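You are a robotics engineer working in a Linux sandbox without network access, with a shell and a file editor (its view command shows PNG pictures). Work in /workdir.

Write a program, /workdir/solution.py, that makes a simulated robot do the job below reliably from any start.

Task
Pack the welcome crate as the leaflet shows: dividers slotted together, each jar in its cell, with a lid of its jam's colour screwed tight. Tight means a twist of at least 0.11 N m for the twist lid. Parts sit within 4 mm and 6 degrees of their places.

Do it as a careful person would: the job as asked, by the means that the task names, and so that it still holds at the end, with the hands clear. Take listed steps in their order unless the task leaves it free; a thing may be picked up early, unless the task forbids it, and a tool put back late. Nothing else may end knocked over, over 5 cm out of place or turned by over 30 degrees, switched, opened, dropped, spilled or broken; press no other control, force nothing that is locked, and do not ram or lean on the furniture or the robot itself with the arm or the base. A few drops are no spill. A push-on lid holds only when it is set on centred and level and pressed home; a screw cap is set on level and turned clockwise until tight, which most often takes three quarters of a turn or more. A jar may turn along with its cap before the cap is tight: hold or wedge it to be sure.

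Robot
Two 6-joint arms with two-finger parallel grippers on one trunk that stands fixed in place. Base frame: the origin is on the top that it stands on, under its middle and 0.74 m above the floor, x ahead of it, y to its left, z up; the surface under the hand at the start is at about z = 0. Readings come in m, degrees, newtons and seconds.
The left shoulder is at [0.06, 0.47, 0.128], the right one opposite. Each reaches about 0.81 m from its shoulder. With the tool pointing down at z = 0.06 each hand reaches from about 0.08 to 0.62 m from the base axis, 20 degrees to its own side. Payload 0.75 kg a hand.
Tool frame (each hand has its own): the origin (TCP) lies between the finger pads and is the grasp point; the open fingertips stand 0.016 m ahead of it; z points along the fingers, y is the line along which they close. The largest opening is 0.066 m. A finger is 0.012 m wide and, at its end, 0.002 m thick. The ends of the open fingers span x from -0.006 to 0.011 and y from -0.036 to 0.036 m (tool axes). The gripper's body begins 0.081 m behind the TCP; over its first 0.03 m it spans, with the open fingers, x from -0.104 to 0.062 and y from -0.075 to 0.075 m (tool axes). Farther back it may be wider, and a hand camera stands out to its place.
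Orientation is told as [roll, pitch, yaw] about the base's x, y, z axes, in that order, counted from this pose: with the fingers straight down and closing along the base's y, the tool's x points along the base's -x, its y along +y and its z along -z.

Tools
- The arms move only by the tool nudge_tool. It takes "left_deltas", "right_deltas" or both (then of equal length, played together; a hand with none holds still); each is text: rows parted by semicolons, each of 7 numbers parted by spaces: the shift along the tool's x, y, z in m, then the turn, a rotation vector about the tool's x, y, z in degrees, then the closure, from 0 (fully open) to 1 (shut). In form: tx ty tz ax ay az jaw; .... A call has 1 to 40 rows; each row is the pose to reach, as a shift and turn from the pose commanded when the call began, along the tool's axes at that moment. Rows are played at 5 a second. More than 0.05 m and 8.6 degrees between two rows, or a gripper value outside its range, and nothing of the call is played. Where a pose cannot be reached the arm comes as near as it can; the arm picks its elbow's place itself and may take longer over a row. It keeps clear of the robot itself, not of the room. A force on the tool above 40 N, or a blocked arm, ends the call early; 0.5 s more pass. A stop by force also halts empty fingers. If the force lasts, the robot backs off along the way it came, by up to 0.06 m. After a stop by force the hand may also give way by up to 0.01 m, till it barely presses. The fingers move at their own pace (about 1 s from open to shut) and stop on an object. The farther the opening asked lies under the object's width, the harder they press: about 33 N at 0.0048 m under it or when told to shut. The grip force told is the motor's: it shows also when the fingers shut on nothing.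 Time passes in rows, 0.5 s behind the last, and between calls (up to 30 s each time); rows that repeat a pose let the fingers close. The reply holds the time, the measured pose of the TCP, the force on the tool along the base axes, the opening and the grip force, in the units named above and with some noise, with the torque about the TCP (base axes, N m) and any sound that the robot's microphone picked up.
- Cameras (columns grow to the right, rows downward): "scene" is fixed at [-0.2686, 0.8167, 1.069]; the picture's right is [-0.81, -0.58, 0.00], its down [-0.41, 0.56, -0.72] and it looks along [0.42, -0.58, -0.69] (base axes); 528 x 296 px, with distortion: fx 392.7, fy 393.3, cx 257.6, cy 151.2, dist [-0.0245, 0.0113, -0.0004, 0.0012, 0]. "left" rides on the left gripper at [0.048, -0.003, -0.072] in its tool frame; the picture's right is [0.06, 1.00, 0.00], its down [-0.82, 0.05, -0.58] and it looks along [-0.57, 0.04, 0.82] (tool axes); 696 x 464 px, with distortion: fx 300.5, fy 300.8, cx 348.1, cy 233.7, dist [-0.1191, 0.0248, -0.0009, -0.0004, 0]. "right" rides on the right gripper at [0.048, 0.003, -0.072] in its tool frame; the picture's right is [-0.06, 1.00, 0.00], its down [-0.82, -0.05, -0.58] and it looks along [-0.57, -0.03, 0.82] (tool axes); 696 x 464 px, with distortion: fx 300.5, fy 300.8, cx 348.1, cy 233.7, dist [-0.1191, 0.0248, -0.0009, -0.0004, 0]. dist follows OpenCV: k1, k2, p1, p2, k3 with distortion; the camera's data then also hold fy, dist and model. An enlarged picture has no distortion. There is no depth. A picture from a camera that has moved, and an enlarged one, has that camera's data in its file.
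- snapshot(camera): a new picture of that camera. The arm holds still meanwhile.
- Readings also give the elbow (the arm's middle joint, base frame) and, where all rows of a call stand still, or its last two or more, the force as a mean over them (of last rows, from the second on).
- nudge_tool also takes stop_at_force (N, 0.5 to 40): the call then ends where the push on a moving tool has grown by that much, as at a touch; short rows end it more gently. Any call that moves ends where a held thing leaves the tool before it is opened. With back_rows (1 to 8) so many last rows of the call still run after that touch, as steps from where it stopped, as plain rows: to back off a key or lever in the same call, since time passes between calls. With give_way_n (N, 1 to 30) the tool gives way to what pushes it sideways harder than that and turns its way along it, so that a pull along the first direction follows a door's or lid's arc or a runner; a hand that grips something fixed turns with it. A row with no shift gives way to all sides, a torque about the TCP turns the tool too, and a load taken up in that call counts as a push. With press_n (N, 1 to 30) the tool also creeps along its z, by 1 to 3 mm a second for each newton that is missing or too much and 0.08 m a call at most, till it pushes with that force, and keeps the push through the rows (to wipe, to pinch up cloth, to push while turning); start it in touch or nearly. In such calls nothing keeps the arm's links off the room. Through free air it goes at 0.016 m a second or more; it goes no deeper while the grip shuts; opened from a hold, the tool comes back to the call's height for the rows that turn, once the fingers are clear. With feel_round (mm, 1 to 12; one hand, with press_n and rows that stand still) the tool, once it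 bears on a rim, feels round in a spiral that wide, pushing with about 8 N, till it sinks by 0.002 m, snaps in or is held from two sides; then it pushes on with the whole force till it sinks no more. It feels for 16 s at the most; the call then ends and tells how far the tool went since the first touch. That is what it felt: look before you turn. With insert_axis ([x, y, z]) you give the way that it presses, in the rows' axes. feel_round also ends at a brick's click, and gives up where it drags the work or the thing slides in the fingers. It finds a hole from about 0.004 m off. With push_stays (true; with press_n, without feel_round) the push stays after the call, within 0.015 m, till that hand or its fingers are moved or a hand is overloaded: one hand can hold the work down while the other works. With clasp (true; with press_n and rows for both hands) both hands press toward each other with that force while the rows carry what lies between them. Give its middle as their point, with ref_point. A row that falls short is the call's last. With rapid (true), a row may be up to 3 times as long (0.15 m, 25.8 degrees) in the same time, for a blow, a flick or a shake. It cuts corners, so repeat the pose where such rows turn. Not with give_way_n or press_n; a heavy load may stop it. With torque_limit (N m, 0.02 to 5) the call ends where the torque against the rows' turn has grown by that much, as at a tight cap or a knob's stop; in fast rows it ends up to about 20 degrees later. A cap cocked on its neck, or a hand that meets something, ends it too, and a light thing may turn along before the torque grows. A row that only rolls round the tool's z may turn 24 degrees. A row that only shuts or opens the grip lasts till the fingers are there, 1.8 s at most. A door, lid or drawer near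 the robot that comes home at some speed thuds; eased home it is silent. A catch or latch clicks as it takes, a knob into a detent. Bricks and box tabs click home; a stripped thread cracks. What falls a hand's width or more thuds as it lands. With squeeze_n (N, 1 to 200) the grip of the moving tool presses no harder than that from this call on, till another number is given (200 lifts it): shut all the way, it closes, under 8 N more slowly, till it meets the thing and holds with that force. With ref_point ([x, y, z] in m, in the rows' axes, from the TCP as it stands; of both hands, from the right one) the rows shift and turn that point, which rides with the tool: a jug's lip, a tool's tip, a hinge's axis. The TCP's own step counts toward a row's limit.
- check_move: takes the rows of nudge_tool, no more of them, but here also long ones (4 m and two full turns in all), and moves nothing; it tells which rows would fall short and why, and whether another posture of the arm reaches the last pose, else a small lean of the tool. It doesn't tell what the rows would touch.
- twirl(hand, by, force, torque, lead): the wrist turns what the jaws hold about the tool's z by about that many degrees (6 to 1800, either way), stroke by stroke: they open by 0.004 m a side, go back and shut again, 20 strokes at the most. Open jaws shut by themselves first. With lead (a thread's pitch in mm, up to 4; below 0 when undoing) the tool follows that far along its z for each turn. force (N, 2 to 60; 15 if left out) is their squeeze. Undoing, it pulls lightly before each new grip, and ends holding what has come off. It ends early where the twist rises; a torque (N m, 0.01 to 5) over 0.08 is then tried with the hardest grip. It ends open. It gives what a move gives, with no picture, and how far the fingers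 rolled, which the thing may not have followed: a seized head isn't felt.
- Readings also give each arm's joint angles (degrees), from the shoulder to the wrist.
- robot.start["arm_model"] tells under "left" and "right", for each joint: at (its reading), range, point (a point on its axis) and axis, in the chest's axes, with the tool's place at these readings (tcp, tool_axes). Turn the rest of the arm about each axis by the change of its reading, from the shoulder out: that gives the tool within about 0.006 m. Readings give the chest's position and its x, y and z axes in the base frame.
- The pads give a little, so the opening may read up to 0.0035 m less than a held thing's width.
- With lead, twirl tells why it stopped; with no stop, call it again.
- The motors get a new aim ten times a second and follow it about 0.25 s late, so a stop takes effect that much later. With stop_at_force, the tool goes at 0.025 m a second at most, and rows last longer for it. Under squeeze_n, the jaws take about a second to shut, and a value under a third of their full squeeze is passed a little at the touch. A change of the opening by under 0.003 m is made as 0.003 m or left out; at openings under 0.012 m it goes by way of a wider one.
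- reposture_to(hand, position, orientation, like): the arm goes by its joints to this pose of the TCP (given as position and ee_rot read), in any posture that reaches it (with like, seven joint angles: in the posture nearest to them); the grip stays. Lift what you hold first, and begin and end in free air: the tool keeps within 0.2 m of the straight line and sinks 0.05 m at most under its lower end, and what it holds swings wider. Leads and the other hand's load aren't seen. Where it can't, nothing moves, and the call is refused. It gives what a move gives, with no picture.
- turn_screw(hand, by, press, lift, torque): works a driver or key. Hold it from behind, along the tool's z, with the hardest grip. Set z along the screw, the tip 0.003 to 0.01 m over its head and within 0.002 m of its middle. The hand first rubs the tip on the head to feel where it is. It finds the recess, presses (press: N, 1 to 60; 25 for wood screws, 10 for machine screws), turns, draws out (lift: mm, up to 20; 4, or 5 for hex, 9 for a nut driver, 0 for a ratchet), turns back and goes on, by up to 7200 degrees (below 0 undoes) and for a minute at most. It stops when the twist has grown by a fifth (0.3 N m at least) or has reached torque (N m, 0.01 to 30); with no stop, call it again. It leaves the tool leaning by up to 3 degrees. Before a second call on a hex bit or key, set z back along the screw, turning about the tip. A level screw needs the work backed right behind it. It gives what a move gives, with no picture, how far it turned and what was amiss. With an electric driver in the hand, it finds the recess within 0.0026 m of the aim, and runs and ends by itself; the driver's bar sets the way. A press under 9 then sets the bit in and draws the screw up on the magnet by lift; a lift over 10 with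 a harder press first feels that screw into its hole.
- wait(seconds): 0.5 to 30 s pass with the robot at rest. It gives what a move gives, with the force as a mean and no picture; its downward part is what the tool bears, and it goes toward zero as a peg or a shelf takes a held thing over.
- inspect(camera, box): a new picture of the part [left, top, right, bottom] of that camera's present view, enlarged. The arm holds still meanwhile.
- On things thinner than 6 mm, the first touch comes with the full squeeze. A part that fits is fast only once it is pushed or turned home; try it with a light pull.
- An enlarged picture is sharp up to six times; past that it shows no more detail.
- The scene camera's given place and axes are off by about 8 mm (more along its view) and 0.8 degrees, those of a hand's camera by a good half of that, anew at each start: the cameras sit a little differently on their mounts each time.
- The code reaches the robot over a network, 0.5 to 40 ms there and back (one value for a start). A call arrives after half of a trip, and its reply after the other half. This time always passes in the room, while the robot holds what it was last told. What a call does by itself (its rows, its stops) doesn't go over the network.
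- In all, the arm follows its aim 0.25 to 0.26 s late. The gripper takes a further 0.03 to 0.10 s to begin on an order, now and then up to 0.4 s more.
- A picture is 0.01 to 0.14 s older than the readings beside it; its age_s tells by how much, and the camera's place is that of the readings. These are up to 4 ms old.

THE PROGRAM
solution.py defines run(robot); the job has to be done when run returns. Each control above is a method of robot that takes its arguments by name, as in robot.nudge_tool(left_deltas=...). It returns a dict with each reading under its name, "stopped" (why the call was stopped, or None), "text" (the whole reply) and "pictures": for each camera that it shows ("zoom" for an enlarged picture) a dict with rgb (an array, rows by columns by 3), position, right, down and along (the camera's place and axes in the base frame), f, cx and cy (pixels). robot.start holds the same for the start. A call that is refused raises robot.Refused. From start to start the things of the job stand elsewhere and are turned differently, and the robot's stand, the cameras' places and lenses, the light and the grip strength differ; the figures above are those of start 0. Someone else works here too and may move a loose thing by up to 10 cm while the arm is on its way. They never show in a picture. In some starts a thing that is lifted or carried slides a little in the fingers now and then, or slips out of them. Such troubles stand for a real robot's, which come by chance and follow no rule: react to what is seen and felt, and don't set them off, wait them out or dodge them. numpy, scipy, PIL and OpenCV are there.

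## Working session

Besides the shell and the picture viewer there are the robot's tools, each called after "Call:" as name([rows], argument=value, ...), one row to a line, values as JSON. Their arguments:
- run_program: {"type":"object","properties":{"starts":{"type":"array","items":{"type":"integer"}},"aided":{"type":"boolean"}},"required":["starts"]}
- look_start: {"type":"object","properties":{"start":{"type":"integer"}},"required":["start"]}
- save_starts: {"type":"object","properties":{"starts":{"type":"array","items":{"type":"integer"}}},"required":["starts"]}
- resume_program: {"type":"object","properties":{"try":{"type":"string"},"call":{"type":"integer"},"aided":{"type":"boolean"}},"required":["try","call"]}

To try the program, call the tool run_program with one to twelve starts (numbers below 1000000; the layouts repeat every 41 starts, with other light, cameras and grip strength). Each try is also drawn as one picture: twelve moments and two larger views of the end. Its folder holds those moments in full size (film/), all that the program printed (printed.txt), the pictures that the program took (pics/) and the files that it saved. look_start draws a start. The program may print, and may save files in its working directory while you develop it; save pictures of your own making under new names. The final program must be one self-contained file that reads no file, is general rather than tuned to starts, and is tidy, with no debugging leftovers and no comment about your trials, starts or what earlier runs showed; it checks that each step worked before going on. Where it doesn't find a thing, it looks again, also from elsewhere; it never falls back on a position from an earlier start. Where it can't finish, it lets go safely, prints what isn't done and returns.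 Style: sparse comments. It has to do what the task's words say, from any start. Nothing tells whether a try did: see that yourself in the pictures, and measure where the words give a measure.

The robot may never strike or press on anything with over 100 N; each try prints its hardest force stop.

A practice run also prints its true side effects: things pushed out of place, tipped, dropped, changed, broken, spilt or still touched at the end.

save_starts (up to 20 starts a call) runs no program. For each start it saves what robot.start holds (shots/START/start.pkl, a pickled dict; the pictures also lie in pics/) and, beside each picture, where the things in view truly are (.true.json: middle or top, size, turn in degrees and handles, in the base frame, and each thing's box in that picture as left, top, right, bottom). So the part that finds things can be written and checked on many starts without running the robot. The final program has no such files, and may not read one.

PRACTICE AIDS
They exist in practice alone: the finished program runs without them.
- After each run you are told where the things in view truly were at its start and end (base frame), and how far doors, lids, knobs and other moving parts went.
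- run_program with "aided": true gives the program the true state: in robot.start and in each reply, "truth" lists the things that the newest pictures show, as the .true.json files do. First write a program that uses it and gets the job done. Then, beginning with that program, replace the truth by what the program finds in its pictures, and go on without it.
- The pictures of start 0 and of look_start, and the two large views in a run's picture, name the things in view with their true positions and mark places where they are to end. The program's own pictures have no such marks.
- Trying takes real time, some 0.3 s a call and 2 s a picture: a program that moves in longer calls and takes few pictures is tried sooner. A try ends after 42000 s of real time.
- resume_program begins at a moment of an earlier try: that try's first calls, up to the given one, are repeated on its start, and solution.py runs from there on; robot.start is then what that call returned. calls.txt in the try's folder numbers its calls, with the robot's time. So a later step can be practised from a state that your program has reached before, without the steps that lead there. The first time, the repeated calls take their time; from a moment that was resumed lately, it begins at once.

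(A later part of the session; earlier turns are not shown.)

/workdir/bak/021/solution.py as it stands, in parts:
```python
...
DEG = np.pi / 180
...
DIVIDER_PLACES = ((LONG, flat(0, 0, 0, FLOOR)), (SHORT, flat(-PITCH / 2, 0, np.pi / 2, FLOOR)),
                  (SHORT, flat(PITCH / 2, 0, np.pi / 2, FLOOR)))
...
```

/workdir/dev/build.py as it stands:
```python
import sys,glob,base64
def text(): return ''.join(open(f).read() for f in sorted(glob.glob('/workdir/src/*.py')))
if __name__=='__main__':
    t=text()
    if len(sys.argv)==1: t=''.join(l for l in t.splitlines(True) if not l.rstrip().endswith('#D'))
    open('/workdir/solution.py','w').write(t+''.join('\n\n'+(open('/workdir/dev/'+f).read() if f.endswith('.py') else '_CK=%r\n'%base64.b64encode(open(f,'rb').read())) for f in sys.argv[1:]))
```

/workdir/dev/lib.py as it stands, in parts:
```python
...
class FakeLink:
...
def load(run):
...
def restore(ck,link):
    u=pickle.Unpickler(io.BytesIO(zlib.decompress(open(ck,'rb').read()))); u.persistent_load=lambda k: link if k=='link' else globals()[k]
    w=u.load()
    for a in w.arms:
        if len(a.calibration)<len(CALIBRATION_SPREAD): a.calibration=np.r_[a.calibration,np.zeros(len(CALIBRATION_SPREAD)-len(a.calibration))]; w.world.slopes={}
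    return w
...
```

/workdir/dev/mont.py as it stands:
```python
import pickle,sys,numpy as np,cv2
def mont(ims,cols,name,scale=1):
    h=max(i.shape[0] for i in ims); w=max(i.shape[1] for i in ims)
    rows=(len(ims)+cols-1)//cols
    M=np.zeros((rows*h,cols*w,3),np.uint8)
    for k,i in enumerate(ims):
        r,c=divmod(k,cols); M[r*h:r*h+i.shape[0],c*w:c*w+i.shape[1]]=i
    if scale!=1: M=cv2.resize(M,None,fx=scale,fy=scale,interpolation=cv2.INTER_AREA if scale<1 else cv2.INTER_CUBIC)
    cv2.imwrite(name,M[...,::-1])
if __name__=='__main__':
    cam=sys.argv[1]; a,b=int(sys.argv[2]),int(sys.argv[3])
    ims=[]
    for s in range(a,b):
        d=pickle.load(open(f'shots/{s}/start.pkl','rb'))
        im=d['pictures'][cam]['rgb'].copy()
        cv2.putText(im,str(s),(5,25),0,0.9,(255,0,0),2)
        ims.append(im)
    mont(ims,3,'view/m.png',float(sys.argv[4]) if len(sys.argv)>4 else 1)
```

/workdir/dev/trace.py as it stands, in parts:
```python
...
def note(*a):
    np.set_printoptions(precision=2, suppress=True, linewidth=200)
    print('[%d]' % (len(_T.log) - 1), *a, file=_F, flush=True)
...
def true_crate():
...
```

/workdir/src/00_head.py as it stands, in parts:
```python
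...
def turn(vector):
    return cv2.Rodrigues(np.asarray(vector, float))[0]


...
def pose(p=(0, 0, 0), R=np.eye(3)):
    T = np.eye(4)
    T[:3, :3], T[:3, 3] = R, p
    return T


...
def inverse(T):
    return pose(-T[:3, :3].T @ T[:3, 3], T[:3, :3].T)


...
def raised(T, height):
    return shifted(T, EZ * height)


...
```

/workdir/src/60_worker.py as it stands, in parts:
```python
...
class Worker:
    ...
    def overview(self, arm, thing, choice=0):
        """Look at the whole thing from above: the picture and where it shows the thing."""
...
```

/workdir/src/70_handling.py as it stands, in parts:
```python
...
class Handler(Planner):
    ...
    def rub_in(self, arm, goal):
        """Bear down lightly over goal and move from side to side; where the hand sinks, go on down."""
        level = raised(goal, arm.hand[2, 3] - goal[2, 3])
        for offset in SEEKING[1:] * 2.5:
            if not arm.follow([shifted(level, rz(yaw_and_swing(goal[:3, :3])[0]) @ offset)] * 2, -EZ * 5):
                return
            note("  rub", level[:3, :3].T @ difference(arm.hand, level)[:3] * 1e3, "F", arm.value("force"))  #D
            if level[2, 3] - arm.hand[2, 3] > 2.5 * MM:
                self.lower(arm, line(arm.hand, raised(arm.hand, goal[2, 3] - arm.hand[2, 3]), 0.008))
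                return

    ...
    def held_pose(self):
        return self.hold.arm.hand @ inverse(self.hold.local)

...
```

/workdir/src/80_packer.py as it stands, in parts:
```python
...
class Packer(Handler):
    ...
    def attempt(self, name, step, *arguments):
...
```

```bash
cd /workdir/dev && cat > u1.py <<'E'
from lib import *
run,n=sys.argv[1],int(sys.argv[2])
log=load(run); L=FakeLink(log[0][2]); w=restore(f'/workdir/runs/{run}/ck{n+1}.ck',L); arm=w.hold.arm
print(log[n+1][0],log[n][0])
r=np.array(log[n+1][1][arm.name+'_deltas'].split(';')[-1].split(),float)
arm.aim=arm.aim@inverse(pose(r[:3],turn(r[3:6]*DEG))); w.hold.knocks=0
class P(pickle.Pickler):
    def persistent_id(s,o):
        if o is L: return 'link'
        if isinstance(o,type) and globals().get(o.__name__) is o: return o.__name__
f=io.BytesIO(); P(f,2).dump(w); open('/workdir/dev/tmp.ck','wb').write(zlib.compress(f.getvalue()))
E
cat > r2.py <<'E'
def run(robot):
    w = restore(robot); arm = w.hold.arm
    place = DIVIDER_PLACES[len(w.contents.dividers)][1]
    w.rub_in(arm, raised(arm.hand, 0.008 - w.held_pose()[2, 3]))
    w.attempt("seat", w.confirm_seat, place)
    arm.jaw = 0.0
    w.overview(arm, w.crate); note(true_crate())
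E
python u1.py 026_start4 266 && cd .. && python dev/build.py r2.py trace.py dev/tmp.ck
```

```text
nudge_tool nudge_tool
```

Call:
resume_program(try="026_start4", call=266, aided=true)

```text
start 4: the program ran to its end; ended at 454 s after 14 calls; force stops 0; side effects: none; picture: runs/029_start4/film.png
truly, at the start (base frame, m): welcome crate middle [0.37, -0.019, 0.023], turned -174.0 degrees; long divider middle [0.471, -0.357, 0.027], turned -82.0 degrees; short divider middle [0.432, -0.362, 0.027], turned -82.0 degrees; short divider middle [0.392, -0.368, 0.027], turned -82.0 degrees; small damson jam jar middle [0.127, -0.015, 0.033], turned -82.0 degrees; small damson jam jar middle [0.172, -0.125, 0.033], turned -170.0 degrees; small gooseberry jam jar middle [0.124, 0.079, 0.033], turned 142.0 degrees; small gooseberry jam jar middle [0.302, 0.348, 0.033], turned 16.0 degrees; small marmalade jar middle [0.314, 0.119, 0.033], turned 60.0 degrees; small marmalade jar middle [0.181, 0.234, 0.033], turned 3.0 degrees; twist lid middle [0.561, -0.476, 0.006], turned 179.0 degrees; twist lid middle [0.548, -0.328, 0.006], turned 12.0 degrees; twist lid middle [0.308, -0.221, 0.006], turned 156.0 degrees; twist lid middle [0.316, -0.368, 0.006], turned -66.0 degrees; twist lid middle [0.289, -0.529, 0.006], turned -153.0 degrees; twist lid middle [0.213, -0.362, 0.006], turned -17.0 degrees
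truly, at the end (base frame, m): welcome crate middle [0.312, -0.043, 0.023], turned -175.0 degrees; long divider middle [0.312, -0.043, 0.025], turned -175.0 degrees; short divider middle [0.342, -0.04, 0.025], turned -85.0 degrees; short divider middle [0.281, -0.046, 0.025], turned -86.0 degrees; small damson jam jar middle [0.127, -0.015, 0.033], turned -82.0 degrees; small damson jam jar middle [0.172, -0.125, 0.033], turned -170.0 degrees; small gooseberry jam jar middle [0.124, 0.079, 0.033], turned 142.0 degrees; small gooseberry jam jar middle [0.302, 0.348, 0.033], turned 16.0 degrees; small marmalade jar middle [0.314, 0.119, 0.033], turned 60.0 degrees; small marmalade jar middle [0.181, 0.234, 0.033], turned 3.0 degrees; twist lid middle [0.561, -0.476, 0.006], turned 179.0 degrees; twist lid middle [0.308, -0.221, 0.006], turned 156.0 degrees; twist lid middle [0.316, -0.368, 0.006], turned -66.0 degrees; twist lid middle [0.289, -0.529, 0.006], turned -153.0 degrees; twist lid middle [0.213, -0.362, 0.006], turned -17.0 degrees; welcome crate leaflet middle [0.634, -0.023, 0.133], turned -91.0 degrees
```

```bash
cd /workdir && cut -c1-150 runs/029_start4/notes.txt; cd dev; python u1.py 026_start38 198 && cd .. && python dev/build.py r2.py trace.py dev/tmp.ck
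```

```text
[1]   rub [1.06 2.   2.79] F [5.2, 8.4, 5.0]
[2]   lower [-0.01  0.1   0.88] Fz 5.9
[3]   lower [-0.    0.17  0.54] Fz 6.9
[8] measure crate 1.00 0.08 [0.89 1.62 0.02] -0.47391217387370665 doubt [1.12 1.33 0.32]
[8] seat [ 0.11  1.14 -0.11] F [5.2, 11.4, 17.0]
[14] measure crate 1.00 0.86 [-0.08  0.68 -0.01] 0.11523372725471981 doubt [0.09 0.06 0.04]
[14] TRUE der(0,0,25 y0) der(-30,-0,25 y0) der(31,0,25 y-1)
nudge_tool nudge_tool
```

Call:
resume_program(try="026_start38", call=198, aided=true)

```text
start 38: the program ran to its end; ended at 348 s after 13 calls; force stops 0; side effects: none; picture: runs/030_start38/film.png
truly, at the start (base frame, m): welcome crate middle [0.235, 0.154, 0.023], turned 28.0 degrees; long divider middle [0.398, -0.025, 0.027], turned -89.0 degrees; short divider middle [0.358, -0.026, 0.027], turned -89.0 degrees; short divider middle [0.318, -0.026, 0.027], turned -89.0 degrees; small damson jam jar middle [0.512, 0.4, 0.033], turned 75.0 degrees; small damson jam jar middle [0.273, 0.456, 0.033], turned 48.0 degrees; small gooseberry jam jar middle [0.367, 0.401, 0.033], turned 45.0 degrees; small gooseberry jam jar middle [0.137, 0.334, 0.033], turned -171.0 degrees; small marmalade jar middle [0.458, 0.189, 0.033], turned 24.0 degrees; small marmalade jar middle [0.266, 0.338, 0.033], turned 151.0 degrees; twist lid middle [0.073, 0.092, 0.006], turned 11.0 degrees; twist lid middle [0.546, -0.087, 0.006], turned 56.0 degrees; twist lid middle [0.453, -0.172, 0.006], turned -169.0 degrees; twist lid middle [0.274, -0.224, 0.006], turned -93.0 degrees; twist lid middle [0.286, -0.369, 0.006], turned -50.0 degrees; twist lid middle [0.089, -0.226, 0.006], turned -8.0 degrees
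truly, at the end (base frame, m): welcome crate middle [0.218, 0.041, 0.023], turned 72.0 degrees; long divider middle [0.218, 0.041, 0.025], turned -108.0 degrees; short divider middle [0.227, 0.07, 0.025], turned 163.0 degrees; short divider middle [0.317, -0.026, 0.027], turned -89.0 degrees; small damson jam jar middle [0.512, 0.4, 0.033], turned 75.0 degrees; small damson jam jar middle [0.273, 0.456, 0.033], turned 48.0 degrees; small gooseberry jam jar middle [0.367, 0.401, 0.033], turned 45.0 degrees; small gooseberry jam jar middle [0.137, 0.334, 0.033], turned -171.0 degrees; small marmalade jar middle [0.458, 0.189, 0.033], turned 24.0 degrees; small marmalade jar middle [0.266, 0.338, 0.033], turned 151.0 degrees; twist lid middle [0.073, 0.092, 0.006], turned 11.0 degrees; twist lid middle [0.546, -0.087, 0.006], turned 56.0 degrees; twist lid middle [0.453, -0.172, 0.006], turned -169.0 degrees; twist lid middle [0.274, -0.224, 0.006], turned -93.0 degrees; twist lid middle [0.286, -0.369, 0.006], turned -50.0 degrees; twist lid middle [0.089, -0.226, 0.006], turned -8.0 degrees
```

```bash
cd /workdir && cut -c1-150 runs/030_start38/notes.txt; cd dev; python u1.py 026_start18 109 && cd .. && python dev/build.py r2.py trace.py dev/tmp.ck
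```

```text
[1]   rub [-0.01  0.02  0.07] F [-8.9, -29.2, 0.3]
[2]   rub [-0.18 -4.36  7.91] F [6.7, 21.8, 5.7]
[3]   lower [ 0.08 -0.41 -1.24] Fz 7.4
[7] measure crate 1.00 0.08 [-1.91  3.55 -0.02] 0.5239494753042508 doubt [1.7  0.53 0.33]
[7] seat [ 0.82 -1.69 -0.49] F [8.1, 22.5, 16.4]
[13] measure crate 0.99 0.86 [ 0.22 -0.28  0.14] -0.15686400993127633 doubt [0.07 0.09 0.05]
[13] TRUE der(0,0,25 y0) der(30,0,25 y1)
nudge_tool nudge_tool
```

Call:
resume_program(try="026_start18", call=109, aided=true)

```text
start 18: the program ran to its end; ended at 186 s after 8 calls; force stops 0; side effects: none; picture: runs/031_start18/film.png
truly, at the start (base frame, m): welcome crate middle [0.326, -0.096, 0.023], turned -85.0 degrees; long divider middle [0.563, -0.37, 0.027], turned -100.0 degrees; short divider middle [0.523, -0.363, 0.027], turned -100.0 degrees; short divider middle [0.484, -0.356, 0.027], turned -100.0 degrees; small damson jam jar middle [0.478, 0.057, 0.033], turned -93.0 degrees; small damson jam jar middle [0.424, 0.394, 0.033], turned -18.0 degrees; small gooseberry jam jar middle [0.399, 0.203, 0.033], turned 73.0 degrees; small gooseberry jam jar middle [0.194, 0.186, 0.033], turned 53.0 degrees; small marmalade jar middle [0.561, 0.298, 0.033], turned -134.0 degrees; small marmalade jar middle [0.094, 0.24, 0.033], turned 171.0 degrees; twist lid middle [0.093, -0.168, 0.006], turned 105.0 degrees; twist lid middle [0.186, -0.345, 0.006], turned 4.0 degrees; twist lid middle [0.198, -0.241, 0.006], turned -162.0 degrees; twist lid middle [0.256, -0.409, 0.006], turned 6.0 degrees; twist lid middle [0.407, -0.475, 0.006], turned 22.0 degrees; twist lid middle [0.252, 0.102, 0.006], turned 105.0 degrees
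truly, at the end (base frame, m): welcome crate middle [0.269, -0.035, 0.023], turned 4.0 degrees; long divider middle [0.237, -0.02, 0.033], turned -180.0 degrees; short divider middle [0.523, -0.363, 0.027], turned -100.0 degrees; short divider middle [0.484, -0.356, 0.027], turned -100.0 degrees; small damson jam jar middle [0.478, 0.057, 0.033], turned -93.0 degrees; small damson jam jar middle [0.424, 0.394, 0.033], turned -18.0 degrees; small gooseberry jam jar middle [0.399, 0.203, 0.033], turned 73.0 degrees; small gooseberry jam jar middle [0.194, 0.186, 0.033], turned 53.0 degrees; small marmalade jar middle [0.561, 0.298, 0.033], turned -134.0 degrees; small marmalade jar middle [0.094, 0.24, 0.033], turned 171.0 degrees; twist lid middle [0.093, -0.168, 0.006], turned 105.0 degrees; twist lid middle [0.186, -0.345, 0.006], turned 4.0 degrees; twist lid middle [0.198, -0.241, 0.006], turned -162.0 degrees; twist lid middle [0.256, -0.409, 0.006], turned 6.0 degrees; twist lid middle [0.407, -0.475, 0.006], turned 22.0 degrees; twist lid middle [0.252, 0.102, 0.006], turned 105.0 degrees
seat: the divider did not go home
```

```bash
cd /workdir && cut -c1-150 runs/031_start18/notes.txt
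```

```text
[1]   rub [ 0.02  0.09 -0.01] F [-2.1, -9.7, 6.8]
[2]   rub [ 0.09 -0.19  0.01] F [3.9, 9.9, 8.5]
[3]   rub [ 0.02 -0.19 -0.01] F [-5.7, -10.3, 4.1]
[4]   rub [ 0.1  -0.19  0.01] F [4.2, 5.4, 4.9]
[5] TROUBLE seat the divider did not go home
[8] measure crate 0.94 0.68 [-1.12 -0.33  0.45] 0.41901179506563646 doubt [0.1  0.08 0.05]
[8] TRUE der(-31,17,33 y-4 t91)
```

```bash
cd /workdir && sed -i 's/for offset in SEEKING\[1:\] \* 2.5:/for offset in SEEKING[1:] * 2:/' src/70_handling.py; awk '{i=substr($1,2,length($1)-2)+0; if (i>=70 && i<=157) print}' runs/026_start18/notes.txt | cut -c1-170
```

```text
[71] measure crate 0.94 0.87 [-0.6  -0.85  0.36] 0.5502232175797683 doubt [0.09 0.07 0.05]
[75] measure rack 0.91 0.70 [ 1.    1.11 -0.28] 0.059437222661839595 doubt [0.13 0.12 0.05]
[79] measure rack 0.97 0.51 [ 0.66  1.3  -0.36] 0.050381412079772 doubt [0.1  0.48 0.05]
[80]   lower [ 0.2  -0.06  1.49] Fz 2.3
[81]   lower [-0.06 -0.08 -3.11] Fz 4.6
[82]   lower [-0.93 -0.49 -2.42] Fz 4.0
[85] grab divider right 0 [0.24 0.09 0.31] width 5.1
[88] in hand divider 0.95 0.58 [-2.82 -0.26 -0.44] [0.22 1.05 0.25] doubt [1.26 0.03 0.57 0.11 0.41 0.04] w 5.1 TRUE [-0.8 -3.4 -0. ] tilt 0
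[91] in hand divider 0.53 0.54 [-1.45 -0.22 -0.48] [ 0.26 -1.45  0.44] doubt [1.51 0.13 0.64 0.19 0.65 0.07] w 5.1 TRUE [-5.1 -1.2  0.3] tilt 0
[91] measure crate 1.00 0.29 [-0.04  0.33  0.19] -0.024853171176645227 doubt [7.98 0.59 0.11]
[94] measure crate 0.99 0.63 [-0.34 -0.28  0.1 ] 0.06315853924896551 doubt [0.08 0.08 0.05]
[103]   lower [ 1.16  1.06 -2.3 ] Fz 5.0
[104]   lower [ 2.08  0.65 -0.42] Fz -0.9
[105]   lower [0.66 0.65 0.3 ] Fz -1.4
[106]   lower [ 0.89  1.43 -0.81] Fz -1.7
[107]   lower [1.32 1.46 1.78] Fz 9.0
[108]   lower [1.05 1.38 5.66] Fz 17.3
[109]   lower [1.05 1.38 5.66] Fz 18.8
[110] TROUBLE long divider the divider did not go home
[110] ===== long divider t 176.2
[114] in hand divider 0.68 0.54 [-1.45 -0.64 -0.11] [0.52 2.27 0.11] doubt [1.3  0.05 0.6  0.12 0.44 0.05] w 5.1 TRUE [-5.3 -0.9 -0.5] tilt 5
[114] measure crate 1.00 0.16 [-0.12  1.46  0.02] -0.290254325282033 doubt [7.98 1.06 0.23]
[117] measure crate 1.00 0.64 [ 1.4   1.29 -0.02] -0.10884065777244632 doubt [0.08 0.08 0.05]
[119]   lower [ 0.27 -1.1   0.23] Fz 4.9
[120]   lower [ 0.31 -0.66  0.24] Fz 4.7
[121]   lower [-0.33  0.08 -0.96] Fz 6.2
[122]   lower [-0.59 -0.39  0.23] Fz 6.3
[124] levelled -0.36461731099379086
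[128] in hand divider 0.47 0.57 [-0.27 -0.85  0.02] [ 0.82 -0.58  0.16] doubt [1.4  0.18 0.63 0.21 0.63 0.1 ] w 5.1 TRUE [ 3.6  0.9 -0.1] tilt 1
[128] measure crate 1.00 0.29 [-0.1   1.25 -0.08] -0.1793988512221734 doubt [7.98 0.62 0.11]
[131] measure crate 0.99 0.64 [1.21 1.21 0.17] -0.04950795022420757 doubt [0.08 0.08 0.05]
[140]   lower [-0.98 -0.89 -1.86] Fz 4.7
[141]   lower [ 0.78 -0.88  0.75] Fz -3.4
[142]   lower [-0.87 -1.52  1.02] Fz -1.9
[143]   lower [-0.54 -1.41 -0.17] Fz -1.7
[144]   lower [0.4  0.83 0.86] Fz 4.5
[145]   lower [ 0.12  0.58 -1.04] Fz 3.7
[146]   lower [-0.04  0.25 -1.13] Fz 5.0
[147]   lower [-0.6  -0.99 -0.73] Fz 5.5
[151] in hand divider 0.78 0.58 [ 0.06 -0.59  0.02] [ 0.18 -0.26  0.17] doubt [1.28 0.03 0.58 0.11 0.45 0.04] w 5.1 TRUE [ 3.8  1.4 -0.1] tilt 0
[151] measure crate 1.00 0.16 [-0.11  1.07 -0.  ] -0.04766139553794555 doubt [7.98 0.62 0.17]
[151] seat [ 4.19  0.89 -0.13] F [3.9, 8.6, 16.2]
[154] ===== checking the last part t 237.0
[157] measure crate 0.99 0.87 [4.32 0.96 0.34] 0.04755707638188067 doubt [0.09 0.07 0.05]
[157] divider top 0.8881578947368421 [ 0.04 -0.52  0.08]
[157] done TRUE der(0,-0,25 y0)
[157] ===== short divider t 242.8
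```

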